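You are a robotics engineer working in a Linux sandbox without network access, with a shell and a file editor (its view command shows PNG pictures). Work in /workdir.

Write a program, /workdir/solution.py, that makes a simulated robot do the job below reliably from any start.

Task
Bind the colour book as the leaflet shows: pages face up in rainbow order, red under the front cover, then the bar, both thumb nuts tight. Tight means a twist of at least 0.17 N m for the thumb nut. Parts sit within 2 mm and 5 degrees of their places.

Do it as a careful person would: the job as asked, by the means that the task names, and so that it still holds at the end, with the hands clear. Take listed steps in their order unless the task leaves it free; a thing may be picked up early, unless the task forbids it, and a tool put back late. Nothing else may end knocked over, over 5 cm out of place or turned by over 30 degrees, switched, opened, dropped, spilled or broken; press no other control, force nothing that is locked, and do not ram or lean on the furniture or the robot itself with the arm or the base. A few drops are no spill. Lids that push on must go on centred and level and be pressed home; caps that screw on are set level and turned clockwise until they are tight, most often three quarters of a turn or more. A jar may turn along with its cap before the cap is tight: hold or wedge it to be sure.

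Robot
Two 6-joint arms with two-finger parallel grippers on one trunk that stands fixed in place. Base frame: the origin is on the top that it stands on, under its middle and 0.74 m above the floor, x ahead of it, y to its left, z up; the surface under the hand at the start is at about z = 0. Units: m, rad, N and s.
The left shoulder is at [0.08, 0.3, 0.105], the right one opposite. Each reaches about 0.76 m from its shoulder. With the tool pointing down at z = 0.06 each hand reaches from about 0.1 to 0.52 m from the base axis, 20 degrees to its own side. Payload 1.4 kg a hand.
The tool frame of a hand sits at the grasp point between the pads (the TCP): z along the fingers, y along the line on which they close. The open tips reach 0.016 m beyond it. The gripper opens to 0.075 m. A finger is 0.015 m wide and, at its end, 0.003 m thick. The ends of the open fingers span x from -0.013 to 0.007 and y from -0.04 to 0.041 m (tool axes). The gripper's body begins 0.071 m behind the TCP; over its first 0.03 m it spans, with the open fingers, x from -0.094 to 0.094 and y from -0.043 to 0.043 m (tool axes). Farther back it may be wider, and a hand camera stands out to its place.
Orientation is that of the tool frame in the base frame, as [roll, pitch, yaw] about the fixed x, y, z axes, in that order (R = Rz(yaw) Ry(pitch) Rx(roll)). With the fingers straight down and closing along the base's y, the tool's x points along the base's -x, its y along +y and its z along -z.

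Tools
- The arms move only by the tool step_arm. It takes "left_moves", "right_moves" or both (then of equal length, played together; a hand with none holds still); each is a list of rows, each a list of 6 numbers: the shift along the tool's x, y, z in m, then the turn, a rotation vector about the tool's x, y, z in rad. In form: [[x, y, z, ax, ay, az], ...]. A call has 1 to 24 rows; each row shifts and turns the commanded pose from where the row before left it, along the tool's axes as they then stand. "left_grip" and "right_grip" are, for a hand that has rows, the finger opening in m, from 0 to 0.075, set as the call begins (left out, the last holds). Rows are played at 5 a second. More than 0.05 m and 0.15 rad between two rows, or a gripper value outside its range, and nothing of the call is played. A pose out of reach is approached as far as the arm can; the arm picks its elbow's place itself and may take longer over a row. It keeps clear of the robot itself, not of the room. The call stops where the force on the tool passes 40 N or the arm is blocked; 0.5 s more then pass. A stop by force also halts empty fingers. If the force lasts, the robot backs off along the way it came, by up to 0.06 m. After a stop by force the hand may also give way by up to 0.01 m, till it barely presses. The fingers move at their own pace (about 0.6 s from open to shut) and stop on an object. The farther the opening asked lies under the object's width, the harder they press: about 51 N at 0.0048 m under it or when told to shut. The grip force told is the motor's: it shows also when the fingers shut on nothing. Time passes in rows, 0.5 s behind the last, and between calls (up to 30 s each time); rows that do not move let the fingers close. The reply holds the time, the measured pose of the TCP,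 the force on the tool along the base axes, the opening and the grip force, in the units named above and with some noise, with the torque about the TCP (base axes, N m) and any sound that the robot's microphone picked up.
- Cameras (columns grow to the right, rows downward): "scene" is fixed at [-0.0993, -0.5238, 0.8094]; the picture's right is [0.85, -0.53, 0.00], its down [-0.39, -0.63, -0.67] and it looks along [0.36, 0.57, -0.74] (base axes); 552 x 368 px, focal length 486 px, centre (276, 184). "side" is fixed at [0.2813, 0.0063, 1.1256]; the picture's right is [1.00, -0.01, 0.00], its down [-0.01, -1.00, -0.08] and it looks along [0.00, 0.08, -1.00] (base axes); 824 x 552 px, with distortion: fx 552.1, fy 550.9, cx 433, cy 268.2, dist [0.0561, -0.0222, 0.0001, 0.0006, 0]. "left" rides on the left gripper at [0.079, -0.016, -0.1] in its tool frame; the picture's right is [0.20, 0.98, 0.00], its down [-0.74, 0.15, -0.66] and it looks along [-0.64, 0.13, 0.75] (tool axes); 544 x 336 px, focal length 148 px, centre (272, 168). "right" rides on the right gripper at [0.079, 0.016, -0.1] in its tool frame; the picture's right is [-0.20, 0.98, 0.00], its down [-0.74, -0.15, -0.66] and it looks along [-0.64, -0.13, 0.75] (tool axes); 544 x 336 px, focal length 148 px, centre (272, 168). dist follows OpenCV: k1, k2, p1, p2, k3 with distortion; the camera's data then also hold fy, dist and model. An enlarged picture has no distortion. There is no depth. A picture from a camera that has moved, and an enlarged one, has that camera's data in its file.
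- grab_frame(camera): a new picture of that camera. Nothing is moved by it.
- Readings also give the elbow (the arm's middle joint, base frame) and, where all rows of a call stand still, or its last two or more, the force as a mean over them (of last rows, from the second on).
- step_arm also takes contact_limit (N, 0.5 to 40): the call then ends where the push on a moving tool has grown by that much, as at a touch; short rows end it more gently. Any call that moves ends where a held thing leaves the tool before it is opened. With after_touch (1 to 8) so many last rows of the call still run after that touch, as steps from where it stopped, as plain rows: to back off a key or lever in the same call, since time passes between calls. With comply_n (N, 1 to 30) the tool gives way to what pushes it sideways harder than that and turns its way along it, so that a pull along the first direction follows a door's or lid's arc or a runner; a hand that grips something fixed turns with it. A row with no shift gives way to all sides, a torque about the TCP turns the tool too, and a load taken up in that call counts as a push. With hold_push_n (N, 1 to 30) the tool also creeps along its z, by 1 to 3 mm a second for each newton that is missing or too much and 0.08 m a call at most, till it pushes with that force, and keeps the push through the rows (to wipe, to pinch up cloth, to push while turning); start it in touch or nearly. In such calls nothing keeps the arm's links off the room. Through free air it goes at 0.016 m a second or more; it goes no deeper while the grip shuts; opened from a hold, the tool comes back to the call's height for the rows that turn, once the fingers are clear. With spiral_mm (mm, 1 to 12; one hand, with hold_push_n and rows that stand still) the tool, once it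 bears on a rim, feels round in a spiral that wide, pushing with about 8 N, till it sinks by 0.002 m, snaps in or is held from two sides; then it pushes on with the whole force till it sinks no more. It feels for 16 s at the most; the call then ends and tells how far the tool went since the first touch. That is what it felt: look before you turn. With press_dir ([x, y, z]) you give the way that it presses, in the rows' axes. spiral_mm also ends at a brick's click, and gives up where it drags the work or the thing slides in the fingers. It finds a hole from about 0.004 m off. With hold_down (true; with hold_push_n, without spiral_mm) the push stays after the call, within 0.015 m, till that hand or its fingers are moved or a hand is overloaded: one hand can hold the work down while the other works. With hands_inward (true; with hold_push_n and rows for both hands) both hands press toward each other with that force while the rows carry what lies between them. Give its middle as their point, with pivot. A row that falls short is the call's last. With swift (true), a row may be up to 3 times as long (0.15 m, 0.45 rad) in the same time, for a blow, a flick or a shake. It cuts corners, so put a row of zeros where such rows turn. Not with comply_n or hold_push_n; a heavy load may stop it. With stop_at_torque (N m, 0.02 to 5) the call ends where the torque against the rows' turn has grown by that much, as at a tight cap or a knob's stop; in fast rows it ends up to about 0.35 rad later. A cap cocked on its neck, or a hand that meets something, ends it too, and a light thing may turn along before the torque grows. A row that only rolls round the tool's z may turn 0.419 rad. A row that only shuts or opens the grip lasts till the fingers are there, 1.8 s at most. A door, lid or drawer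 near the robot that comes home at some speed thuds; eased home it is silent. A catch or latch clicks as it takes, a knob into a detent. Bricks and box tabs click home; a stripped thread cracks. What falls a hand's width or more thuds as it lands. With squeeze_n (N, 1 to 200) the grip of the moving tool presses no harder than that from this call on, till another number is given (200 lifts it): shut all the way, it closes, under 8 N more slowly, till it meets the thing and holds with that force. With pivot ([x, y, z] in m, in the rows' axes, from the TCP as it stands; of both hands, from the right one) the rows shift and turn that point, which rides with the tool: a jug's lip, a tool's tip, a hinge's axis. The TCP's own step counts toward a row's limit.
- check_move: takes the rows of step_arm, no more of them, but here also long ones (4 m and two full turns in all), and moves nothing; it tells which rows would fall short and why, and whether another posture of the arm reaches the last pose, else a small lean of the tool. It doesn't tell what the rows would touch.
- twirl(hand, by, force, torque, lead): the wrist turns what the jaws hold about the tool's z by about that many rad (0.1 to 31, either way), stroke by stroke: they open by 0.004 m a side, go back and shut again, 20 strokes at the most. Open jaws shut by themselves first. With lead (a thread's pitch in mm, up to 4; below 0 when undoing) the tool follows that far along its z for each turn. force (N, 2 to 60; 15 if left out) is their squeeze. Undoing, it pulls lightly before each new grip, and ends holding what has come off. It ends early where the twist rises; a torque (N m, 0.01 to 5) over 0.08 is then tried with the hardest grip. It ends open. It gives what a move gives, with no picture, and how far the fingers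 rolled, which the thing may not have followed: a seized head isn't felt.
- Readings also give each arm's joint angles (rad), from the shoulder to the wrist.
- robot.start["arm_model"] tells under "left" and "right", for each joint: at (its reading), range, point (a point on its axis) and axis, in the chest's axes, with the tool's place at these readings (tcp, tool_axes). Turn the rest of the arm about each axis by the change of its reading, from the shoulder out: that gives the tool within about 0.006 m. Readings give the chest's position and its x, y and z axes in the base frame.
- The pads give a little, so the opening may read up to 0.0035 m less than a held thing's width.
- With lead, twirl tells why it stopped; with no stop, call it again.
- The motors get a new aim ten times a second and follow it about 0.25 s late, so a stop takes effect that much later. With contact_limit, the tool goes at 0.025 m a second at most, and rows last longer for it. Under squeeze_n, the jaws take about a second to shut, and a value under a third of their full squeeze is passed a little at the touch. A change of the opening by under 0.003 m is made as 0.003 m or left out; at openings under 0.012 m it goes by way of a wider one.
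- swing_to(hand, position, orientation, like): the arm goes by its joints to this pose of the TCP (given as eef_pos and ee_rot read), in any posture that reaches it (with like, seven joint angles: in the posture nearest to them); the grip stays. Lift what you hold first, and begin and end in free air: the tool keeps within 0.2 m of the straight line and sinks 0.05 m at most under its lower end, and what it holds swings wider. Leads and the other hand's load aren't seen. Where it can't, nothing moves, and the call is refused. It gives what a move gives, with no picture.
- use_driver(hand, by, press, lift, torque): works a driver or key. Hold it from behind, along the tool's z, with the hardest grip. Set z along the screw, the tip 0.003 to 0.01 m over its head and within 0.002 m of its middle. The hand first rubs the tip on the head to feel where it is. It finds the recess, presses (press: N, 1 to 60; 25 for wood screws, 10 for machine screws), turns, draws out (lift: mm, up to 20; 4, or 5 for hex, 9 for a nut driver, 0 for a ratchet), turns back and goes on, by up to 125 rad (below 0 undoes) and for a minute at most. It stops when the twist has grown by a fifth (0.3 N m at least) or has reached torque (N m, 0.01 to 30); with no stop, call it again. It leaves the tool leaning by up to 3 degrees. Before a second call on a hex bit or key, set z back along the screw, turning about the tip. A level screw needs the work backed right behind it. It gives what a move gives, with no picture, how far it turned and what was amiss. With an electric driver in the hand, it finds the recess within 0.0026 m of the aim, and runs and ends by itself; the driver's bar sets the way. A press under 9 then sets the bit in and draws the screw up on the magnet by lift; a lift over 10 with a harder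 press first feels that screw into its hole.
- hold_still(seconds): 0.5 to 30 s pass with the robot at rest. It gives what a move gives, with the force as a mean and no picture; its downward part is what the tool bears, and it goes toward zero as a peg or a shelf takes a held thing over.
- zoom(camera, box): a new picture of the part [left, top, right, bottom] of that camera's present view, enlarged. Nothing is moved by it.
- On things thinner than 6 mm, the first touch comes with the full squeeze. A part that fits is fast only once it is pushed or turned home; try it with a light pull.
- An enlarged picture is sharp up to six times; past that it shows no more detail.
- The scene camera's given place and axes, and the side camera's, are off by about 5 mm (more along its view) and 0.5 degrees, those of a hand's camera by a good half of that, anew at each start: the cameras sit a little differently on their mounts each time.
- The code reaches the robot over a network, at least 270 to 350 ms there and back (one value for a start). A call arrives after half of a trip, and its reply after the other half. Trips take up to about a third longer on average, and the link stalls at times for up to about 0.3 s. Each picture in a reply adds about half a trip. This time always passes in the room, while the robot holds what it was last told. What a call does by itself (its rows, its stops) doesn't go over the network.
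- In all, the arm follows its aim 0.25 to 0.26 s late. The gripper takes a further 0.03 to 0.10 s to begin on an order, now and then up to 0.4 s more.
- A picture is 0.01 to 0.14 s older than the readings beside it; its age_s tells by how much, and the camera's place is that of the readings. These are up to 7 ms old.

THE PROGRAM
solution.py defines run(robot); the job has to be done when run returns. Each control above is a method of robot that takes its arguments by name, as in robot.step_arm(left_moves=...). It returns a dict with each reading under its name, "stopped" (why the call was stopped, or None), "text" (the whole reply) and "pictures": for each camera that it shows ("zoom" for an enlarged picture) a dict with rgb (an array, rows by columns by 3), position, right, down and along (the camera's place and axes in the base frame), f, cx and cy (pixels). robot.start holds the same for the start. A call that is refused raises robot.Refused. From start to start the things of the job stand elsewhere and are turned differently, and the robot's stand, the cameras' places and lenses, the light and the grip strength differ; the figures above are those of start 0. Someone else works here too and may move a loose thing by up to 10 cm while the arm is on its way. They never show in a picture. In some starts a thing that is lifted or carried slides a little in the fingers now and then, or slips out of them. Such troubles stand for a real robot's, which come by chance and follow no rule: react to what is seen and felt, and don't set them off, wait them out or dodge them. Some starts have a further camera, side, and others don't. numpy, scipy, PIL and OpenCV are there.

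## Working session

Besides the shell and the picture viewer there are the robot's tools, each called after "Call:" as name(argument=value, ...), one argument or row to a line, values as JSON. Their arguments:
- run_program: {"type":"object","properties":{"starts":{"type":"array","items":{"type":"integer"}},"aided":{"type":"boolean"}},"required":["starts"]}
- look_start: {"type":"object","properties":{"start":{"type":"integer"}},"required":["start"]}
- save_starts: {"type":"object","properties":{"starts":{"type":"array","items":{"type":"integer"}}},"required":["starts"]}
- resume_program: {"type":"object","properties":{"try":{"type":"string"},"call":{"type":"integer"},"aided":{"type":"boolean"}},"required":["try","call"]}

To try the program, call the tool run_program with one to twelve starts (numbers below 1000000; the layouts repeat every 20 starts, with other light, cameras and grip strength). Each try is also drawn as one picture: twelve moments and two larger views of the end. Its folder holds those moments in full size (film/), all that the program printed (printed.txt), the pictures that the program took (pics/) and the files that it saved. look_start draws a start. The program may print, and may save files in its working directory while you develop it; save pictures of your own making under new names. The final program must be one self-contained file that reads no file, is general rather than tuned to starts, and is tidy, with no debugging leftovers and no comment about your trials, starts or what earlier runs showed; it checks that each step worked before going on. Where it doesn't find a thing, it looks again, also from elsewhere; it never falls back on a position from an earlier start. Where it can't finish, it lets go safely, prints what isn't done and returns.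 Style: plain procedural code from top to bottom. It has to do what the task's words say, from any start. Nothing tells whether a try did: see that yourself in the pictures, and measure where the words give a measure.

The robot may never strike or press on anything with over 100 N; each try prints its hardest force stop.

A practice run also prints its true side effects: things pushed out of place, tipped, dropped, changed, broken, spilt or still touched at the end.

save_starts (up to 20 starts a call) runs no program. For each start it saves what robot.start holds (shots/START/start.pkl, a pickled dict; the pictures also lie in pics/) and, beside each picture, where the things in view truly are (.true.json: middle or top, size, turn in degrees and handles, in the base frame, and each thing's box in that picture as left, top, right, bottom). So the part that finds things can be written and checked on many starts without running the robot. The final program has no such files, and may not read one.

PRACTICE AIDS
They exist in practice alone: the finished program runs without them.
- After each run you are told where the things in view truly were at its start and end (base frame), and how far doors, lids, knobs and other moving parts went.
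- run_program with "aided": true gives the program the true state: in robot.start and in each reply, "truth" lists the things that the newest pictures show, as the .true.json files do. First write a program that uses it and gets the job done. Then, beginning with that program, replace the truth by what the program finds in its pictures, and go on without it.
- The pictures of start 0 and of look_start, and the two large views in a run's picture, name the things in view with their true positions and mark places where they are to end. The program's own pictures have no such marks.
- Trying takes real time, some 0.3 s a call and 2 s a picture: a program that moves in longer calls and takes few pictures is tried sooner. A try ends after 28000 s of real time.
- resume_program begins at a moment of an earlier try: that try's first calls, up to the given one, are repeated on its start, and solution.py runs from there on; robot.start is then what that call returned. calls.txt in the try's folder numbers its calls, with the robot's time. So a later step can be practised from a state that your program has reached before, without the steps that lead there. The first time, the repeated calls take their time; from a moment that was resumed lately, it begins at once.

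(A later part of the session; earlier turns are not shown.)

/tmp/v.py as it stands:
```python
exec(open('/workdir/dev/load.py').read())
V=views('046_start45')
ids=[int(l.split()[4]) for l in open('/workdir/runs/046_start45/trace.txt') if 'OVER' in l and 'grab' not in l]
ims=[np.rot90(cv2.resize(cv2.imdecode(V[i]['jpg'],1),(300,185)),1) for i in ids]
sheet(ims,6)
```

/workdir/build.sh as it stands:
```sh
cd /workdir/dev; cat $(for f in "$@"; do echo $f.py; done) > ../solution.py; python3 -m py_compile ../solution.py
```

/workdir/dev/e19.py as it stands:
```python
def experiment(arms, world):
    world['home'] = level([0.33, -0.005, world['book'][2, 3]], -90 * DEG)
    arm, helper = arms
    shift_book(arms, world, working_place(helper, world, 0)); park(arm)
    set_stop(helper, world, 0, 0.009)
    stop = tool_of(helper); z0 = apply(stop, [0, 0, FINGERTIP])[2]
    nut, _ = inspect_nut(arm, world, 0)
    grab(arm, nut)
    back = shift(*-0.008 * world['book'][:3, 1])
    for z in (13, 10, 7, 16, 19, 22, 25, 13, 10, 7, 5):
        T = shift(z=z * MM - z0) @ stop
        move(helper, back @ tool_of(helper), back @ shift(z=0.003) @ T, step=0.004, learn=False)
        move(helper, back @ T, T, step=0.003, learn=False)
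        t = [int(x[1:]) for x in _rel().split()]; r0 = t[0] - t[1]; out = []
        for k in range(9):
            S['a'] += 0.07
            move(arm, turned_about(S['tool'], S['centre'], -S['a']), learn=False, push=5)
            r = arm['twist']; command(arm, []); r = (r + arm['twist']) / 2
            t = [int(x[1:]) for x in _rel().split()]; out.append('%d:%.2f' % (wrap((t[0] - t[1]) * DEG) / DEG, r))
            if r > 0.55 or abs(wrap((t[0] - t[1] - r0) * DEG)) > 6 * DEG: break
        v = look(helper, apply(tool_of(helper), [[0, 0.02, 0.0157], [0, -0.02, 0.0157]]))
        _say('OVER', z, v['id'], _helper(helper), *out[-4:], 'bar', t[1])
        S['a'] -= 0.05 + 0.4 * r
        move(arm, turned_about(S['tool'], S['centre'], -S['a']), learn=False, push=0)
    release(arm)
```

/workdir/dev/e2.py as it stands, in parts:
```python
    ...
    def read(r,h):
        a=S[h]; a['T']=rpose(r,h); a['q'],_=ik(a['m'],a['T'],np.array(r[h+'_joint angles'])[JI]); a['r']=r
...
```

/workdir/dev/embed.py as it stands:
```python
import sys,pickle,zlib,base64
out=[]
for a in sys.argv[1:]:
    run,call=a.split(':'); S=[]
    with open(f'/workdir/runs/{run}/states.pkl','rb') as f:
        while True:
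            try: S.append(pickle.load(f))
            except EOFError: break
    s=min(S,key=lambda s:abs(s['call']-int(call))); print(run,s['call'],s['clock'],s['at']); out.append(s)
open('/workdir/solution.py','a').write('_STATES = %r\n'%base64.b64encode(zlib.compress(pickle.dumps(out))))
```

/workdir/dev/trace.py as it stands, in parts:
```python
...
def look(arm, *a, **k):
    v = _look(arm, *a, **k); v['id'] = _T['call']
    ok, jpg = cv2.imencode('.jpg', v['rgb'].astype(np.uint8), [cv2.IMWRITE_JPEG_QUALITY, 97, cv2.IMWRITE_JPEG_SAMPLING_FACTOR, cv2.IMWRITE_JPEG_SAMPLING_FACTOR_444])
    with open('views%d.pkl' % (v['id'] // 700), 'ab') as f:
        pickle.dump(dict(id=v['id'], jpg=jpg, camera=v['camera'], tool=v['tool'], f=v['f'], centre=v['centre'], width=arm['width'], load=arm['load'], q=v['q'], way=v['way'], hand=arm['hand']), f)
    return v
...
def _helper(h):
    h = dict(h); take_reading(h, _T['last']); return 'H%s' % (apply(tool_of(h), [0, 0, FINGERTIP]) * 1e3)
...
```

```bash
cd /workdir && python3 - <<'E'
import sys; sys.path.insert(0,'dev')
s=open('dev/e19.py').read()
s=s.replace("        v = look(helper,","        H = _helper(helper)\n        v = look(helper,").replace("v['id'], _helper(helper),","v['id'], H,")
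open('dev/e19.py','w').write(s)
E
sh build.sh const geo vis det arm seek hand nut trace e18 e19 && python3 dev/embed.py 036_start45:1070; cat dev/seek.py dev/hand.py
```

```text
036_start45 1070 1942.8 ('tighten', 0)


# ---------------------------------------------------------------- keeping track of things
# The world holds where each loose part was last seen, the pose of the back cover as 'book', and what is on it.

def inspect(arm, kind, guess, spread=NEAR):
    """A close look at a part that lies near a guessed pose."""
    return measure(past_load(arm, look(arm, solid_of(kind, guess), 12)), kind, guess, spread)


def inspect_fallen(arm, point):
    """A close look at a nut that lies near a point, any way up."""
    return measure_fallen(past_load(arm, look(arm, arc(point, 0.03, 0)[:, :3])), point)


def wheel_of(nut):
    return apply(nut, [0, 0, -NUT_WHEEL / 2])


def stack_height(world):
    return sum(SIZE[kind_of(name)][2] for name in world['stack'])


def seat(book, kind, height, post=0):
    """The pose of a part that sits on the posts, its underside at some height over the back cover."""
    x, y, _ = holes('back cover')[post] - holes(kind)[post * (kind != 'nut')]
    return book @ shift(x, y, height + SIZE[kind][2])


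def tips_of(book):
    return apply(book, holes('back cover') + [0, 0, POST_LENGTH])


def top_of(world):
    """The kind of the book's top layer, and its pose on the back cover."""
    kind = kind_of(world['stack'][-1]) if world['stack'] else 'back cover'
    return kind, seat(np.eye(4), kind, stack_height(world) - SIZE[kind][2])


def measure_top(arm, world, book, spread):
    """A close look at the book's top layer, past the nuts that are on it."""
    kind, top = top_of(world)
    view = past_load(arm, look(arm, np.vstack([solid_of(kind, book @ top), tips_of(book)]), 12))
    nuts = [solid_of('nut', seat(book, 'nut', stack_height(world) + 0.004, post)) for post in world['nuts on']]
    return measure(without(view, nuts), kind, book @ top, spread, turnable=False)


def inspect_book(arm, world, book, spread=NEAR):
    """A close look at the book: fits its top layer, then its bare posts. Gives both fits, or None."""
    top = measure_top(arm, world, book, spread)
    if not sound(top, 0.4, 0.65):
        return None
    bare = [post for post in (0, 1) if post not in world['nuts on']]
    guess = levelled(top['pose']) @ inv(top_of(world)[1])
    if not bare:
        return top, dict(pose=guess)
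    posts = measure_posts(top['view'], guess, np.array([MM, MM, 0.7 * MM, 0.006, 0.006, 0.01]), bare)
    return (top, posts) if min(posts['found'][post] for post in bare) > 0.4 else None


def upright(book):
    """The back cover's pose, made level without moving the posts' tips."""
    return level(tips_of(book).mean(0), yaw_of(book)) @ shift(0, -HOLE_Y, -POST_LENGTH)


def note_book(world, book):
    """Enters where the book stands and how it is turned. Its height stays, since only a touch tells that well."""
    world['book'] = level([*upright(book)[:2, 3], world['book height']], yaw_of(book))


def covers(kind, T, point):
    return (np.abs(apply(inv(T), point)[:2]) < np.array(SIZE[kind][:2]) / 2 + 0.004).all()


def has_colour(fit, world, name, doubt=0.0):
    """Whether no sheet that can still be seen matches a fit's colour better than the named one, but for a doubt."""
    gaps = {sheet: min(colour_gap(fit['colour'], known[sheet]) for known in (world['colours'], HUE_AND_SATURATION))
            for sheet in world['colours'] if sheet == name or sheet not in world['stack'][:-1]}
    return gaps[name] <= min(gaps.values()) + doubt


def scan(arm, world, kinds):
    """The parts of some kinds that show from where the hand is, each confirmed in a close look."""
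    view, found = past_load(arm, look(arm)), []
    for kind in kinds:
        height = SIZE['back cover'][2] + stack_height(world) if kind == 'book' else 0.012
        shape = 'page' if kind == 'book' else kind
        for guess in candidates(view, shape, height, 9 if shape == 'page' else 5):
            if any(covers(fit['kind'], fit['pose'], guess[:3, 3]) for fit in found):
                continue
            rough = measure(view, shape, guess, ROUGH)
            if not sound(rough, 0.15, 0.5):
                continue
            if kind == 'book' or (kind == 'page' and not world['stack'] and navy(rough['colour'])):
                for way_round in (np.eye(4), HALF_TURN):
                    book = rough['pose'] @ way_round @ shift(z=-stack_height(world))
                    fits = inspect_book(arm, world, book, ROUGH)
                    if fits:
                        found.append(dict(fits[0], book=fits[1]['pose']))
                        break
                if fits or kind == 'book':
                    continue
            if rim_and_bore(rough) < 1.1 if kind == 'nut' else rough['holes'] < 0.03:
                continue
            fit = inspect(arm, kind, rough['pose'], ROUGH)
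            if kind == 'page' and has_colour(fit, world, 'front cover'):
                fit = measure(fit['view'], 'front cover', fit['pose'], NEAR)
            if genuine(fit):
                found.append(fit)
    return found


def scan_for_nuts(arm, world):
    """The nuts that show from where the hand is, on the table or on the book, whichever way up they lie."""
    view = past_load(arm, look(arm))
    points = [guess[:3, 3] for guess in candidates(view, 'nut', 0.012, 8)]
    if 'book' in world:
        points += [guess[:3, 3] for guess in candidates(view, 'nut', 0.04, 8)
                   if covers('back cover', world['book'], guess[:3, 3])]
    for point in points:
        if reach_to(arm, point) < FULL_REACH:
            fit = inspect_fallen(arm, point)
            if genuine(fit) and brass_share(fit) > 0.7 and wheel_of(fit['pose'])[2] > 0:
                yield fit


def rim_and_bore(fit):
    return np.mean(fit['sides']) + (support(fit, 4) or 0)


def genuine(fit):
    """Whether a fit shows a part of the kit, and not some other outline."""
    if fit['kind'] == 'nut':
        return sound(fit) and rim_and_bore(fit) > 1.35 and 15 < fit['colour'][0] < 70
    return sound(fit) and fit['holes'] > 0.08 and (support(fit, 4, 5) or 0) > 0.45


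def survey(arm, world):
    """Looks over the arm's side of the table, and calibrates the arm by what it sees."""
    mounted = False
    for place in VIEWPOINTS[:SURVEYED]:
        if travel(arm, viewpoint(arm, *place)):
            mounted = mounted or calibrate_mount(arm)
            for fit in scan(arm, world, ('page', 'bar', 'nut')):
                note_sighting(arm, fit)
            calibrate(arm)
    park(arm)


def name_marks(arms, world):
    """Enters what the surveys found in the world, and tells the pages apart by their colours."""
    marks = []
    for mark in sorted((mark for arm in arms for mark in arm['marks']), key=lambda mark: -len(mark['colours'])):
        if all(distance(mark['pose'], other['pose']) > 0.03 for other in marks):
            marks.append(mark)
    for kind, names in (('back cover', ['book']), ('bar', ['bar']), ('nut', NUTS)):
        world.update(zip(names, (mark['pose'] for mark in marks if mark['kind'] == kind)))
    world['last seen'].update({name: world[NUTS[0]] for name in NUTS if NUTS[0] in world})
    sheets = [mark for mark in marks if mark['kind'] in ('page', 'front cover')]
    world['boards'] = [mark['pose'] for mark in sheets]
    if sheets:
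        costs = np.array([[np.median([colour_gap(colour, reference) for colour in mark['colours']])
                           for reference in HUE_AND_SATURATION.values()] for mark in sheets])
        for row, column in zip(*linear_sum_assignment(costs ** 2)):
            name, seen = list(HUE_AND_SATURATION)[column], sheets[row]['colours']
            world[name] = sheets[row]['pose']
            world['colours'][name] = min(seen, key=lambda one: sum(colour_gap(one, other) for other in seen))


def is_part(fit, world, name, doubt=0.0):
    """Whether a fit shows the loose part of that name."""
    if kind_of(name) in ('bar', 'nut'):
        taken = tips_of(world['book'])[world['nuts on']] if world['nuts on'] else []
        return all(norm(tip - fit['pose'][:3, 3]) > 0.03 for tip in taken)
    return 'book' not in fit and has_colour(fit, world, name, doubt)


def strike(world, name, last):
    """Marks a thing as lost, and notes where to look for it first."""
    world.pop(name, None)
    world['last seen'][name] = last


def find(arms, world, name):
    """Looks for a part or the book, first round where it last was. Enters it in the world if it is found."""
    kind = 'book' if name == 'book' else 'page' if name == 'front cover' else kind_of(name)
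    places = [(arm, viewpoint(arm, *place)) for place in VIEWPOINTS for arm in arms]
    if name in world['last seen']:
        places.sort(key=lambda place: distance(place[1], world['last seen'][name]))
    for arm, T in places:
        make_way(arms, arm)
        if not travel(arm, T):
            continue
        for fit in scan_for_nuts(arm, world) if kind == 'nut' else scan(arm, world, [kind]):
            if reach_to(arm, fit['pose'][:3, 3]) < FULL_REACH and (name == 'book' or is_part(fit, world, name)):
                if name == 'book':
                    note_book(world, fit['book'])
                else:
                    world[name] = resting(fit['pose'])
                return True
    return False


def resting(T):
    return levelled(T) if tilt_of(T) < 3.5 * DEG else T


# ---------------------------------------------------------------- taking and putting down

def lowest_finger(T, width):
    return apply(T, np.vstack(finger_outline(width)))[:, 2].min()


def grasp_on(kind, lean=0.0):
    """The tool's pose on the middle of a part, in its frame."""
    tool = pointing_down(lean)
    return shift(z=-GRIP_DEPTH[kind] - lowest_finger(tool, 0)) @ tool


def choose_grasp(arm, kind, part, goal, most_lean):
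    """A pose of the tool on a part, in its frame, that the arm reaches both where it is and at its goal; or None."""
    for lean in np.arange(0, most_lean + 1, 5) * DEG:
        grasps = [way_round @ grasp_on(kind, lean) for way_round in symmetries(kind if kind == 'nut' else 'bar')]
        for room, i in sorted((-room_at(arm, part @ grasp), i) for i, grasp in enumerate(grasps)):
            if -room > 0.1 and any(room_at(arm, goal @ end @ grasps[i]) > 0.1 for end in symmetries(kind)):
                return grasps[i]
    return None


def turn_to_suit(arm, goal):
    """Takes a symmetric load to be turned so that the arm has the most room at a goal."""
    load = arm['load']
    load['pose'] = max((load['pose'] @ end for end in symmetries(load['kind'])),
                       key=lambda held: room_at(arm, goal @ inv(held)))


def holding(arm):
    """Whether the load is still between the fingers."""
    if arm['load'] is not None and abs(arm['width'] - SIZE[arm['load']['kind']][1] + MM) > 0.004:
        arm['load'] = None
    return arm['load'] is not None


def load_of(arm):
    return tool_of(arm) @ arm['load']['pose']


def check_load(arm, more=np.zeros((0, 3))):
    """Measures how the load sits in the hand. Gives the view, or None if the load is gone or can't be made out."""
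    if not holding(arm):
        return None
    load = arm['load']
    view = look(arm, np.vstack([solid_of(load['kind'], load_of(arm)), more]))
    for spread in (NEAR, NEAR * [4, 1, 2, 2, 6, 2]):
        fit = measure(view, load['kind'], view['tool'] @ load['pose'], spread, turnable=False)
        if sound(fit):
            load['pose'] = inv(view['tool']) @ fit['pose']
            return view
    return None


def opening_for(arm, kind):
    return {arm['hand'] + '_grip': min(OPEN, SIZE[kind][1] + 0.025)}


def take(arm, kind, part, tool):
    """With the hand just over a pose, comes down to it and shuts the fingers. Tells whether they hold the part."""
    short, over_table = tool_of(arm)[2, 3] - tool[2, 3], lowest_finger(tool_of(arm), arm['width'])
    if short > 1.2 * MM:
        lower_shoulder(arm, min(short, max(over_table, 2 * MM), 8 * MM), 2 if over_table > 3 * MM else 1)
    grip(arm, 0, 5, squeeze_n=SQUEEZE[kind])
    arm['load'] = dict(kind=kind, pose=inv(tool) @ part)
    return holding(arm)


def pick(arm, world, name, grasp):
    """Looks at a part once more, takes it and lifts it. A part that isn't there is struck from the world."""
    kind = kind_of(name)
    for _ in range(3):
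        part = world[name]
        if not travel(arm, shift(z=HOVER) @ part @ grasp, **opening_for(arm, kind)):
            return False
        fit = inspect_fallen(arm, wheel_of(part)) if kind == 'nut' else inspect(arm, kind, part, ROUGH)
        if not (sound(fit) and is_part(fit, world, name, doubt=1.0)):
            strike(world, name, part)
            return False
        world[name] = min((resting(fit['pose']) @ end for end in symmetries(kind)), key=lambda T: norm(gap(T, part)))
        if tilt_of(world[name]) > tilt_of(part) + 6 * DEG:
            return False
        if norm(gap(world[name], part) * [1, 1, 1, 0.1, 0.1, 0.1 * (kind != 'nut')]) < 0.012:
            break
    else:
        return False
    move(arm, world[name] @ grasp, step=0.012, learn=False)
    if take(arm, kind, world[name], world[name] @ grasp):
        rise(arm)
    if check_load(arm) is None:
        set_back(arm, world[name])
        return False
    return True


def let_go(arm):
    """Opens the fingers and draws them up."""
    width = OPEN if arm['load'] is None else min(OPEN, SIZE[arm['load']['kind']][1] + 0.016)
    arm['load'] = None
    grip(arm, width)
    rise(arm)


def set_back(arm, place):
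    """Puts the load down, if there is one, so that neither it nor the fingers go lower than its underside there."""
    if holding(arm):
        turn_to_suit(arm, place)
        tool = place @ inv(arm['load']['pose'])
        floor = place[2, 3] - SIZE[arm['load']['kind']][2]
        travel(arm, shift(z=max(0, floor - lowest_finger(tool, arm['width'])) + 0.5 * MM) @ tool, learn=False)
    let_go(arm)


def clearance(points, T, low, high):
    """How far some points stay outside a rectangle."""
    xy = apply(inv(levelled(T)), points)[:, :2]
    return np.maximum(np.subtract(low, xy), xy - high).max(1).min(initial=1.0)


def obstacles(world, name):
    """The top faces of all that stands on the table, one part aside: each a pose and a rectangle round it."""
    faces = []
    for T in world['boards']:
        faces.append((level([*T[:2, 3], LAID_OUT_ON['bar']], yaw_of(T)), (-0.165, -0.042), (0.085, 0.042)))
        faces.append((level([*T[:2, 3], LAID_OUT_ON['page']], yaw_of(T)), (-0.075, -0.042), (0.075, 0.042)))
    things = [(kind_of(other), world[other]) for other in LAYERS + NUTS if other in world and other != name]
    book = world.get('book', world['last seen'].get('book'))
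    for kind, T in things + ([] if book is None else [('back cover', shift(z=0.05) @ book)]):
        half = np.array(SIZE[kind][:2]) / 2
        faces.append((T, -half, half))
    return faces


def free_spots(world, name):
    """Places for a part on the bare table between the arms, the better ones first."""
    kind = kind_of(name)
    length, width, height = SIZE[kind]
    ground = np.array([[x, y, 0] for x in np.linspace(-length / 2, length / 2, 7) for y in (-width / 2, width / 2)]
                      + [[0, -0.042, 0], [0, 0.042, 0]])
    hand = np.array([[x, y, 0] for x in (-0.125, -0.06, 0, 0.095) for y in (-0.045, 0, 0.045)])
    taken = obstacles(world, name)
    spots = []
    for x in np.arange(0.15, 0.3, 0.015):
        for y in np.arange(-0.06, 0.14, 0.015):
            for yaw in [0.0] if kind == 'nut' else np.arange(-90, 91, 15) * DEG:
                spot = level([x, y, height], yaw)
                room = min([clearance(apply(spot, ground), *zone) for zone in taken]
                           + [norm(apply(spot, hand)[:, :2], axis=1).min() - 0.05])
                if room > 0.005:
                    spots.append((min(room, 0.025) - 0.01 * abs(yaw) - 0.01 * abs(y - 0.04), spot))
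    return [spot for _, spot in sorted(spots, key=lambda entry: -entry[0])]


def put_aside(arm, world):
    """Puts the load down on a free spot, if the arm reaches one with the grasp that it has."""
    kind, held = arm['load']['kind'], arm['load']['pose']
    for spot in free_spots(world, kind)[:150]:
        if any(room_at(arm, spot @ end @ inv(held)) > 0.05 for end in symmetries(kind)):
            set_back(arm, spot)
            break


def relay(arms, world, name, arm, goal):
    """Moves a part to a free spot from which an arm can take it to its goal."""
    kind = kind_of(name)
    spots = free_spots(world, name)[:150]
    for helper in sorted(arms, key=lambda other: distance(tool_of(other, other['zero']), world[name])):
        if choose_grasp(helper, kind, world[name], world[name], 25) is None:
            continue
        for spot in spots:
            grasp = choose_grasp(helper, kind, world[name], spot, 25)
            if grasp is not None and choose_grasp(arm, kind, spot, goal, 10 * (kind != 'nut')) is not None:
                make_way(arms, helper)
                if pick(helper, world, name, grasp):
                    set_back(helper, spot)
                    world[name] = spot
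                return True
    return False


def leaning_hand(arm, world, name, frames, grasp, leans):
    """The first of some leans, at the first of some level frames, for which the hand has room; or None."""
    taken = obstacles(world, name) + [(shift(z=1.0), (-0.03, -0.03), (0.03, 0.03))]
    for lean in leans:
        for frame in frames:
            tool = shift(z=0.0025 * abs(lean) / MOST_LEAN) @ frame @ tilted(lean) @ grasp
            body = apply(tool, BODY)
            free = min(clearance(body[body[:, 2] < T[2, 3] + 0.003], T, low, high) for T, low, high in taken)
            if free > 0.01 and min(reach_to(arm, point) for point in body) > 0.07 and room_at(arm, tool) > 0.08:
                return lean, tool
    return None


def plan_tipping(arms, world, name):
    """An arm, and its tool's poses for taking up a fallen nut and for putting it down more upright; or None."""
    nut, plans = world[name], []
    tilt, bearing = tilt_of(nut), np.arctan2(nut[1, 2], nut[0, 2])
    headings, leans = np.arange(0, 360, 30) * DEG, np.array([1, 0.5, 0]) * min(tilt, MOST_LEAN)
    here = [level(wheel_of(nut), yaw) for yaw in (headings if tilt > 170 * DEG else [bearing])]
    spots = [level([*spot[:2, 3], 0.012], yaw) for spot in free_spots(world, name)[:40:5] for yaw in headings]
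    for arm in arms:
        for way_round in symmetries('bar'):
            grasp = way_round @ shift(z=0.012 - 0.003 * np.sin(tilt)) @ pointing_down()
            put = leaning_hand(arm, world, name, spots, grasp, -leans)
            taking = put and leaning_hand(arm, world, name, here, grasp, leans[leans <= max(0, tilt + put[0] - 0.7)])
            if taking:
                plans.append((max(tilt + put[0] - taking[0], 1.0), taking[0], arm, taking[1], put[1]))
    return min(plans, key=lambda plan: plan[:2])[2:] if plans else None


def tip_nut(arms, world, name):
    """Tips a fallen nut from its top onto its side, or from its side onto its boss. Tells whether it is in reach."""
    nut, plan = world[name], plan_tipping(arms, world, name)
    if plan is None:
        return False
    arm, start, end = plan
    strike(world, name, nut)
    make_way(arms, arm)
    if travel(arm, shift(z=HOVER) @ start, **opening_for(arm, 'nut')):
        fit = inspect(arm, 'nut', nut, ROUGH)
        if (support(fit, 0, 1) or 0) > 0.6 and wheel_of(fit['pose'])[2] > 0:
            start = shift(*(fit['pose'] - nut)[:3, 3]) @ start
            move(arm, start, step=0.012, learn=False)
            if take(arm, 'nut', fit['pose'], start) and travel(arm, end, learn=False):
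                strike(world, name, end)
    let_go(arm)
    return True


def fetch(arms, world, name, arm, goal):
    """Gets a part into an arm's hand, with a grasp that reaches its goal."""
    kind = kind_of(name)
    for _ in range(16):
        if name not in world and not find(arms, world, name):
            return False
        if kind == 'nut' and tilt_of(world[name]) > 10 * DEG:
            if not tip_nut(arms, world, name):
                return False
            continue
        grasp = choose_grasp(arm, kind, world[name], goal, 10 * (kind != 'nut'))
        if grasp is None:
            if not relay(arms, world, name, arm, goal):
                return False
            continue
        make_way(arms, arm)
        if pick(arm, world, name, grasp):
            return True
    return False


def back_off(arm, world, name, afresh):
    """Draws the hand up after a step that failed. A part that it has lost, or put down to take it afresh, is struck."""
    if holding(arm):
        rise(arm)
    if afresh and holding(arm):
        put_aside(arm, world)
    if not holding(arm):
        strike(world, name, tool_of(arm))
        let_go(arm)


# ---------------------------------------------------------------- threading parts on the posts

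def mouths_of(arm):
    """Where the load's holes open on its underside."""
    kind = arm['load']['kind']
    return apply(load_of(arm), holes(kind) - [0, 0, SIZE[kind][2]])


def tool_over(arm, book, height, post=0):
    """The tool's pose that holds the load on the posts' axes, its underside at some height over the back cover."""
    return seat(book, arm['load']['kind'], height, post) @ inv(arm['load']['pose'])


def book_under(arm, book):
    """The pose of the book as the load on its posts tells it."""
    return level([*mouths_of(arm).mean(0)[:2], book[2, 3]], yaw_of(load_of(arm))) @ shift(y=-HOLE_Y)


def sight_posts(arm, world):
    """Holds the load beside the posts and measures both. A book that isn't there is struck from the world."""
    load = arm['load']
    for _ in range(4):
        held, book = load['pose'].copy(), world['book']
        beside = shift(*-ASIDE[load['kind']] * book[:3, 1]) @ tool_over(arm, book, POST_LENGTH + 0.004)
        travel(arm, shift(*-0.015 * book[:3, 1]) @ shift(z=0.008) @ beside, beside)
        view = check_load(arm, tips_of(book))
        if view is None:
            return False
        if norm(gap(load['pose'], held) * [1, 1, 1, 0.05, 0.05, 0.05]) > 0.002:
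            continue
        fit = measure_posts(past_load(arm, view), book, np.array([2.5 * MM, 2.5 * MM, 0.8 * MM, 0.003, 0.003, 0.005]))
        if max(fit['found']) < 0.5:
            strike(world, 'book', book)
            return False
        note_book(world, fit['pose'])
        if distance(world['book'], book) < 0.003:
            return True
    return False


def tip_through_hole(arm, book):
    """The book's pose, corrected by where the nearer post's tip shows through its hole."""
    near = norm(tips_of(book) - camera_at(arm), axis=1).argmin()
    view = through_hole(look(arm, mouths_of(arm)[[near]]), arm['load']['kind'], load_of(arm), near)
    fit = measure_posts(view, book, np.array([1.5 * MM, 1.5 * MM, 0, 0, 0, 0]), [near])
    return fit['pose'] if fit['found'][near] > 0.7 else book


def tips_in_holes(arm, book):
    """The book's pose by the tips that stand in the load's holes; None if they don't show."""
    kind, tips = arm['load']['kind'], tips_of(book)
    showing = (tips - mouths_of(arm))[:, 2].min() - SIZE[kind][2]
    view = check_load(arm)
    if view is None:
        return None
    spread = np.array([0.8 * MM, 0.8 * MM, 0.2 * MM, 0.002, 0.002, 0.01])
    fit = measure_posts(view, book_under(arm, book), spread, length=showing)
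    found = upright(fit['pose'])
    return level([*found[:2, 3], book[2, 3]], yaw_of(found)) if max(fit['found']) > 0.5 else None


def dither(attempt):
    """Shifts on a widening spiral, so that no try repeats the one before."""
    return 0.3 * MM * np.sqrt(attempt) * np.array([np.cos(2.4 * attempt), np.sin(2.4 * attempt), 0])


def align(arm, book, sight, offset, height, posts=(0, 1)):
    """Creeps till the load's holes would meet points at an offset from the posts' tips if the shoulder lowered them.

    The load stays about some height over those points. Gives the book's pose as last seen, or None.
    """
    wrist, aim, way = slice(3, 4 + len(posts)), arm['q'], np.full(6, np.nan)
    for attempt in range(14):
        book = sight(arm, book)
        if book is None:
            return None
        tool, J, mouths = tool_of(arm), forward(arm, arm['q'])[1], mouths_of(arm)
        rates = np.array([(carried(tool[:3, 3], mouth) @ J)[:3] for mouth in mouths])
        slant = rates[:, :2, 1] / rates[:, 2:, 1]
        to_go = tips_of(book)[list(posts)] + offset - mouths
        miss, spare = to_go[:, :2] - slant * to_go[:, 2:].clip(-2.8 * MM), -to_go[:, 2].max() - height
        if norm(miss, axis=1).max() < (0.3 + 0.025 * attempt) * MM and -1.7 * MM < spare < 2 * MM:
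            break
        effect = (rates[:, :2] - slant[..., None] * rates[:, 2:]).reshape(-1, 6)[:, wrist]
        change = np.zeros(6)
        change[wrist] = np.linalg.lstsq(effect, miss.ravel(), rcond=None)[0]
        shifts = np.abs(change[wrist]) * np.abs(effect).max(0)
        change[wrist] *= (shifts >= min(0.2 * MM, shifts.max())) * (spare + height > 0.4 * MM)
        change[1] = spare / -J[2, 1] * (not -MM < spare < 1.3 * MM)
        aim = np.where(np.sign(change) == way, aim, edge_of_friction(arm, np.sign(change)))
        way = np.sign(change)
        aim = aim + way * np.maximum(np.abs(change), LEAST_CREEP)
        arm['way'] = np.where(way == 0, arm['way'], way)
        if not command(arm, [aim]):
            return None
    return book


def pass_rim(arm, world, book, sight, depth, height, tries):
    """Gets the load's holes past a rim, some depth under the posts' tips. Gives the book's pose, or None."""
    for attempt in range(tries):
        if attempt == 0 or tilt_of(load_of(arm)) > 1.2 * DEG:
            move(arm, tool_over(arm, book, POST_LENGTH - depth + height + 0.5 * MM), step=0.005, learn=depth == 0)
        book = align(arm, book, sight, dither(attempt) - [0, 0, depth], height)
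        if book is None:
            return None
        rim = tips_of(book)[0, 2] - depth
        if not lower_shoulder(arm, mouths_of(arm)[:, 2].max() - rim + 0.0045) or check_load(arm) is None:
            return None
        over = mouths_of(arm)[:, 2].max() - rim
        if over < -2.3 * MM:
            return book
        if over > -1.2 * MM:
            cover = SIZE['back cover'][2]
            world['book height'] = np.clip(book[2, 3] + 0.5 * over, cover - 2 * MM, cover + 2 * MM)
            book = shift(z=world['book height'] - book[2, 3]) @ book
    return None


def draw_near(arm, book):
    """Pulls the book in by the load on its posts, if it stands too far out for the nuts to be turned freely."""
    excess = max(reach_to(arm, tip) for tip in tips_of(book)) - EASY_REACH
    if excess > 0.003:
        move(arm, shift(x=-min(excess + 0.003, 0.012)) @ tool_of(arm), step=0.003, learn=False)


def slide_on(arm, world):
    """Lowers the load over the tips, the steps under the threads and the shanks, till it is just over the stack."""
    book = pass_rim(arm, world, world['book'], tip_through_hole, 0, OVER_TIPS, 2)
    if book is None:
        return False
    book = pass_rim(arm, world, book_under(arm, book), tips_in_holes, THREAD_LENGTH, OVER_STEPS[arm['load']['kind']], 6)
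    if book is None:
        return False
    book, floor = book_under(arm, book), stack_height(world)
    overhang = book[2, 3] + floor - lowest_finger(tool_over(arm, book, floor), arm['width'])
    end = floor + max(0, overhang + 0.3 * MM)
    if move(arm, tool_over(arm, book, end), step=0.005, learn=False):
        draw_near(arm, book)
    return check_load(arm) is not None and mouths_of(arm)[:, 2].max() < book[2, 3] + end + 0.004


def lies_on_stack(arm, world, name, book):
    """Looks whether a part has become the book's top layer, and if so enters it."""
    stacked = dict(world, stack=world['stack'] + [name])
    for back in (0, 0.03):
        if back:
            travel(arm, raised(tool_of(arm)) @ shift(-back, 0, -back))
        fits = inspect_book(arm, stacked, book, NEAR if back == 0 else ROUGH * LEVEL)
        if fits:
            world['stack'].append(name)
            world.pop(name, None)
            note_book(world, fits[1]['pose'])
            return True
    return False


def add_layer(arms, world, name):
    """Threads a part on the posts and checks that it lies flat on the stack."""
    arm, kind = arms[0], kind_of(name)
    for attempt in range(12):
        if 'book' not in world and not find([arm] if holding(arm) else arms, world, 'book'):
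            return False
        goal = seat(world['book'], kind, stack_height(world))
        if not holding(arm) and not fetch(arms, world, name, arm, goal):
            return False
        turn_to_suit(arm, goal)
        if sight_posts(arm, world) and slide_on(arm, world):
            note_book(world, book_under(arm, world['book']))
            let_go(arm)
            strike(world, name, goal)
            if lies_on_stack(arm, world, name, world['book']):
                return True
        else:
            back_off(arm, world, name, afresh=attempt % 3 == 2)
    return False
```

Call:
resume_program(
  try="036_start45",
  call=1070,
  aided=true,
)

```text
start 45: the program ran to its end; ended at 2241 s after 171 calls; force stops 0; side effects: none; picture: runs/047_start45/film.png
truly, at the start (base frame, m): back cover middle [0.347, -0.005, 0.024], turned -90.0 degrees; pink page middle [0.364, 0.222, 0.016], turned -1.0 degrees; purple page middle [0.39, -0.411, 0.016], turned 0.0 degrees; blue page middle [0.39, -0.159, 0.016], turned 0.0 degrees; green page middle [0.366, 0.39, 0.016], turned -1.0 degrees; yellow page middle [0.362, 0.138, 0.016], turned -1.0 degrees; orange page middle [0.39, -0.327, 0.016], turned 0.0 degrees; red page middle [0.365, 0.306, 0.016], turned -1.0 degrees; front cover middle [0.39, -0.243, 0.016], turned 0.0 degrees; binding bar middle [0.239, 0.216, 0.01], turned -91.0 degrees; thumb nut middle [0.265, -0.175, 0.012], turned 180.0 degrees; thumb nut middle [0.249, -0.254, 0.012], turned -29.0 degrees; right page board middle [0.35, -0.285, 0.007], turned -90.0 degrees; left page board middle [0.324, 0.265, 0.007], turned -91.0 degrees; blue t-shirt middle [0.611, 0.389, 0.036], its own corners (two of the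 hem, then the upper outer ends) [[0.532, 0.385, 0.005], [0.604, 0.393, 0.005], [0.66, 0.291, 0.005], [0.556, 0.466, 0.005]], the middle of its top edge [0.695, 0.367, 0.009], 21% lying open; washing basket middle [0.608, 0.38, 0.03], turned -90.0 degrees
truly, at the end (base frame, m): back cover middle [0.304, 0.002, 0.024], turned -58.0 degrees; pink page middle [0.304, 0.001, 0.006], turned -58.0 degrees; purple page middle [0.304, 0.001, 0.009], turned -58.0 degrees; blue page middle [0.304, 0.001, 0.012], turned -58.0 degrees; green page middle [0.303, 0.001, 0.015], turned -58.0 degrees; yellow page middle [0.304, 0.002, 0.018], turned -58.0 degrees; orange page middle [0.304, 0.001, 0.021], turned -58.0 degrees; red page middle [0.303, 0.002, 0.024], turned -58.0 degrees; front cover middle [0.303, 0.002, 0.028], turned -58.0 degrees; binding bar middle [0.318, 0.011, 0.034], turned -58.0 degrees; thumb nut middle [0.294, 0.052, 0.044], turned -67.0 degrees; thumb nut middle [0.344, -0.03, 0.044], turned -82.0 degrees; right page board middle [0.35, -0.285, 0.007], turned -90.0 degrees; left page board middle [0.325, 0.268, 0.007], turned -91.0 degrees; colour book leaflet middle [0.602, -0.028, 0.133], turned -87.0 degrees
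```

```bash
cd /workdir && grep -E "OVER|Error|Trace" runs/047_start45/trace.txt | cut -c1-200; sed -i 's/046_/047_/g' /tmp/v.py; python3 /tmp/v.py
```

```text
1099  2008  OVER grab 11.0
1106  2020  OVER 13 1106 H[290.4 -59.7  10.9] 49:0.20 45:0.20 bar -64
1122  2045  OVER 10 1122 H[287.6 -55.3  11.2] 45:0.46 44:0.48 42:0.54 38:0.49 bar -70
1136  2068  OVER 7 1136 H[285.5 -55.7   8.2] 38:0.38 36:0.47 36:0.40 33:0.57 bar -70
1148  2088  OVER 16 1148 H[286.2 -56.3  14.1] 33:0.22 33:0.34 33:0.44 31:0.56 bar -68
1164  2114  OVER 19 1164 H[285.2 -57.4  17.1] 29:0.38 29:0.48 29:0.52 22:0.24 bar -70
1176  2133  OVER 22 1176 H[285.5 -56.9  20.2] 22:0.33 22:0.52 20:0.54 17:0.38 bar -71
1188  2153  OVER 25 1188 H[284.  -56.   22.7] 17:0.34 17:0.44 15:0.52 15:0.59 bar -72
1200  2173  OVER 13 1200 H[288.  -57.2  12.4] 15:0.26 13:0.31 11:0.32 8:0.35 bar -67
1212  2193  OVER 10 1212 H[285.3 -57.2   8.3] 8:0.28 6:0.32 6:0.46 6:0.55 bar -68
1224  2212  OVER 7 1224 H[290.4 -57.5   5.4] 6:0.24 4:0.22 0:0.19 -2:0.24 bar -63
1236  2232  OVER 5 1236 H[291.7 -57.7   5.5] -2:0.17 -2:0.18 -4:0.21 -8:0.21 bar -65
```

```bash
cd /workdir && sed -n '/tightening$/,/the job$/p' dev/nut_hold036.txt | sed -n '38,130p'; python3 - <<'E'
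import json,glob
f=sorted(glob.glob('shots/0/pics/*scene*.true.json')+glob.glob('shots/0/*scene*.true.json'))[0]
d=json.load(open(f))
for t in (d if isinstance(d,list) else d.get('things',d)): print(t)
E
```

```text
def holds_on(arm, spot):
    """The poses in which an arm can set its shut fingers on a spot, its hand low, on its side and clear of the trunk."""
    shoulder = arm['points'][0, :2]
    for aside, roll in product(range(-50, 51, 10), (-90, 90)):
        tool = (level(spot[:3, 3], bearing_of(arm, spot) + aside * DEG) @ pointing_down(HOLD_LEAN)
                @ level([0, 0, -FINGERTIP], roll * DEG))
        forearm = np.linspace(shoulder, apply(tool, WRIST)[:2], 12)
        if (tool[:3, 2] @ spot[:3, 1] > 0.4 and norm(forearm, axis=1).min() > 0.085
                and norm(forearm[-1] - shoulder * [1, -1]) > 0.15 and room_at(arm, tool) > 0.15):
            yield tool


def plan_hold(arms, world, book, post):
    """Which arm holds the book at some place, in what pose, and which turns a nut, through what headings; or None."""
    nut, plans = seat(book, 'nut', stack_height(world), post), []
    helper, arm = sorted(arms, key=lambda arm: len(stroke_of(arm, nut)))
    stroke = stroke_of(arm, nut)
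    spot = book @ shift(-holes('back cover')[post, 0], -0.009, stack_height(world) - SIZE['bar'][2])
    for hold in holds_on(helper, spot):
        gaps, runs = [gap_between_hands(hold, over_nut(nut, heading)) for heading in stroke], [[]]
        for heading, room in zip(stroke, gaps):
            runs.append(runs[-1] + [heading] if room > 0.015 else [])
        headings = max(runs, key=len)
        if len(headings) > 24:
            plans.append((len(headings) + 100 * min(gaps), helper, hold, arm, headings))
    return max(plans, key=lambda plan: plan[0])[1:] if plans else None


def way_in(arm, hold):
    """A pose from which the hand reaches out to a hold without swinging wide."""
    bearing = arm['side'] * bearing_of(arm, hold) / DEG
    return viewpoint(arm, 0.27, bearing, bearing)


def hold_book(arm, hold, force):
    """Sets the fingers down and presses ever harder. Tells whether they have come to rest on the front cover."""
    down = travel(arm, way_in(arm, hold), **{arm['hand'] + '_grip': 0.0}) and travel(arm, shift(z=0.012) @ hold)
    for share in (0, 0.15, 0.4, 0.7, 1):
        down = down and move(arm, hold, step=0.004, learn=False, push=share * force)
    return down and norm(gap(tool_of(arm), hold)[:3]) < 0.02


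def tightening_stroke(arm, helper, span, bearing):
    """Turns the nut in the hand by some angle, or till it is 'tight', or till the book has 'slipped' round.

    A slip shows in the bearing from one hand to the other.
    """
    tool, centre, turned = tool_of(arm), mouths_of(arm)[0], 0.0
    while turned < span - 0.05:
        step = min(0.2, span - turned)
        twist = turn_nut(arm, tool, centre, turned, turned + step, -1, TIGHT)
        if twist is not None and twist > TIGHT and clear_of_bar(arm, 0):
            return 'tight'
        if twist is None or abs(wrap(bearing_between(arm, helper) - bearing)) > 10 * DEG:
            return 'slipped'
        turned += step
    return 'turned'


def bearing_between(arm, other):
    take_reading(other, arm['reply'])
    x, y, _ = (tool_of(other) - tool_of(arm))[:3, 3]
    return np.arctan2(y, x)


def turn_till_tight(arm, helper, nut, headings):
    """Gives a seated nut stroke after stroke while the book is held. Tells whether it has got tight."""
    bearing = None
    for _ in range(16):
        outcome = 'slipped'
        if regrip(arm, nut, headings[0], 0):
            bearing = bearing_between(arm, helper) if bearing is None else bearing
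            outcome = tightening_stroke(arm, helper, headings[0] - headings[-1], bearing)
        release(arm)
        if outcome != 'turned':
            return outcome == 'tight'
    return False


def set_up_hold(arms, world, post):
    """Plans how to hold the book for a nut, first sliding it round if the hands have no room; None if that fails."""
    if 'book' not in world and not find(arms, world, 'book'):
        return None
    for angle, nearer in product((0, -25, 25, 50, -50, 70, -70, 90, -90), (0, 0.03)):
        offset = level([0, -nearer, 0], angle * DEG)
        if plan_hold(arms, world, world['book'], post):
            break
        if plan_hold(arms, world, world['home'] @ offset, post) and not slide_book(arms, world, offset):
            return None
    return plan_hold(arms, world, world['book'], post)


def tighten(arms, world, post):
{'name': 'back cover', 'centre': [0.335, 0.102, 0.024], 'size': [0.15, 0.054, 0.048], 'yaw': -90.0, 'tilt': 0, 'foot_top_z': [0.0, 0.048], 'box': [263, 145, 318, 202]}
{'name': 'pink page', 'centre': [0.381, 0.325, 0.016], 'size': [0.15, 0.054, 0.003], 'yaw': 2.0, 'tilt': 0, 'foot_top_z': [0.014, 0.017], 'box': [227, 96, 287, 128]}
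{'name': 'purple page', 'centre': [0.39, -0.311, 0.016], 'size': [0.15, 0.054, 0.003], 'yaw': 0.0, 'tilt': 0, 'foot_top_z': [0.014, 0.017], 'box': [397, 269, 478, 330]}
{'name': 'blue page', 'centre': [0.39, -0.059, 0.016], 'size': [0.15, 0.054, 0.003], 'yaw': 0.0, 'tilt': 0, 'foot_top_z': [0.014, 0.017], 'box': [317, 193, 358, 232]}
{'name': 'green page', 'centre': [0.376, 0.493, 0.016], 'size': [0.15, 0.054, 0.003], 'yaw': 2.0, 'tilt': 0, 'foot_top_z': [0.014, 0.017], 'box': [196, 66, 253, 94]}
{'name': 'yellow page', 'centre': [0.383, 0.241, 0.016], 'size': [0.15, 0.054, 0.003], 'yaw': 2.0, 'tilt': 0, 'foot_top_z': [0.014, 0.017], 'box': [244, 113, 306, 148]}
{'name': 'orange page', 'centre': [0.39, -0.227, 0.016], 'size': [0.15, 0.054, 0.003], 'yaw': 0.0, 'tilt': 0, 'foot_top_z': [0.014, 0.017], 'box': [379, 245, 445, 294]}
{'name': 'red page', 'centre': [0.378, 0.409, 0.016], 'size': [0.15, 0.054, 0.003], 'yaw': 2.0, 'tilt': 0, 'foot_top_z': [0.014, 0.017], 'box': [211, 80, 269, 110]}
{'name': 'front cover', 'centre': [0.39, -0.143, 0.016], 'size': [0.15, 0.054, 0.004], 'yaw': 0.0, 'tilt': 0, 'foot_top_z': [0.014, 0.018]}
{'name': 'binding bar', 'centre': [0.256, 0.313, 0.01], 'size': [0.15, 0.018, 0.008], 'yaw': -88.0, 'tilt': 0, 'foot_top_z': [0.006, 0.014], 'box': [199, 115, 235, 153]}
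{'name': 'thumb nut', 'centre': [0.249, -0.084, 0.012], 'size': [0.025, 0.025, 0.012], 'yaw': 60.0, 'tilt': 0, 'foot_top_z': [0.006, 0.018], 'box': [298, 239, 311, 252]}
{'name': 'thumb nut', 'centre': [0.265, -0.145, 0.012], 'size': [0.025, 0.025, 0.012], 'yaw': 180.0, 'tilt': 0, 'foot_top_z': [0.006, 0.018], 'box': [323, 257, 335, 271]}
{'name': 'left page board', 'centre': [0.34, 0.366, 0.007], 'size': [0.33, 0.25, 0.014], 'yaw': -88.0, 'tilt': 0, 'foot_top_z': [0.0, 0.014], 'box': [169, 70, 312, 169]}
{'name': 'right page board', 'centre': [0.35, -0.185, 0.007], 'size': [0.33, 0.25, 0.014], 'yaw': -90.0, 'tilt': 0, 'foot_top_z': [0.0, 0.014], 'box': [278, 190, 485, 366]}
{'name': 'colour book leaflet', 'centre': [0.599, 0.067, 0.133], 'size': [0.42, 0.193, 0.265], 'yaw': -88.0, 'tilt': 0, 'foot_top_z': [0.0, 0.265], 'box': [305, 0, 512, 206]}
{'name': 'washing basket', 'centre': [0.608, 0.48, 0.03], 'size': [0.3, 0.216, 0.06], 'yaw': -90.0, 'tilt': 0, 'foot_top_z': [0.0, 0.06], 'box': [243, 20, 340, 97]}
```

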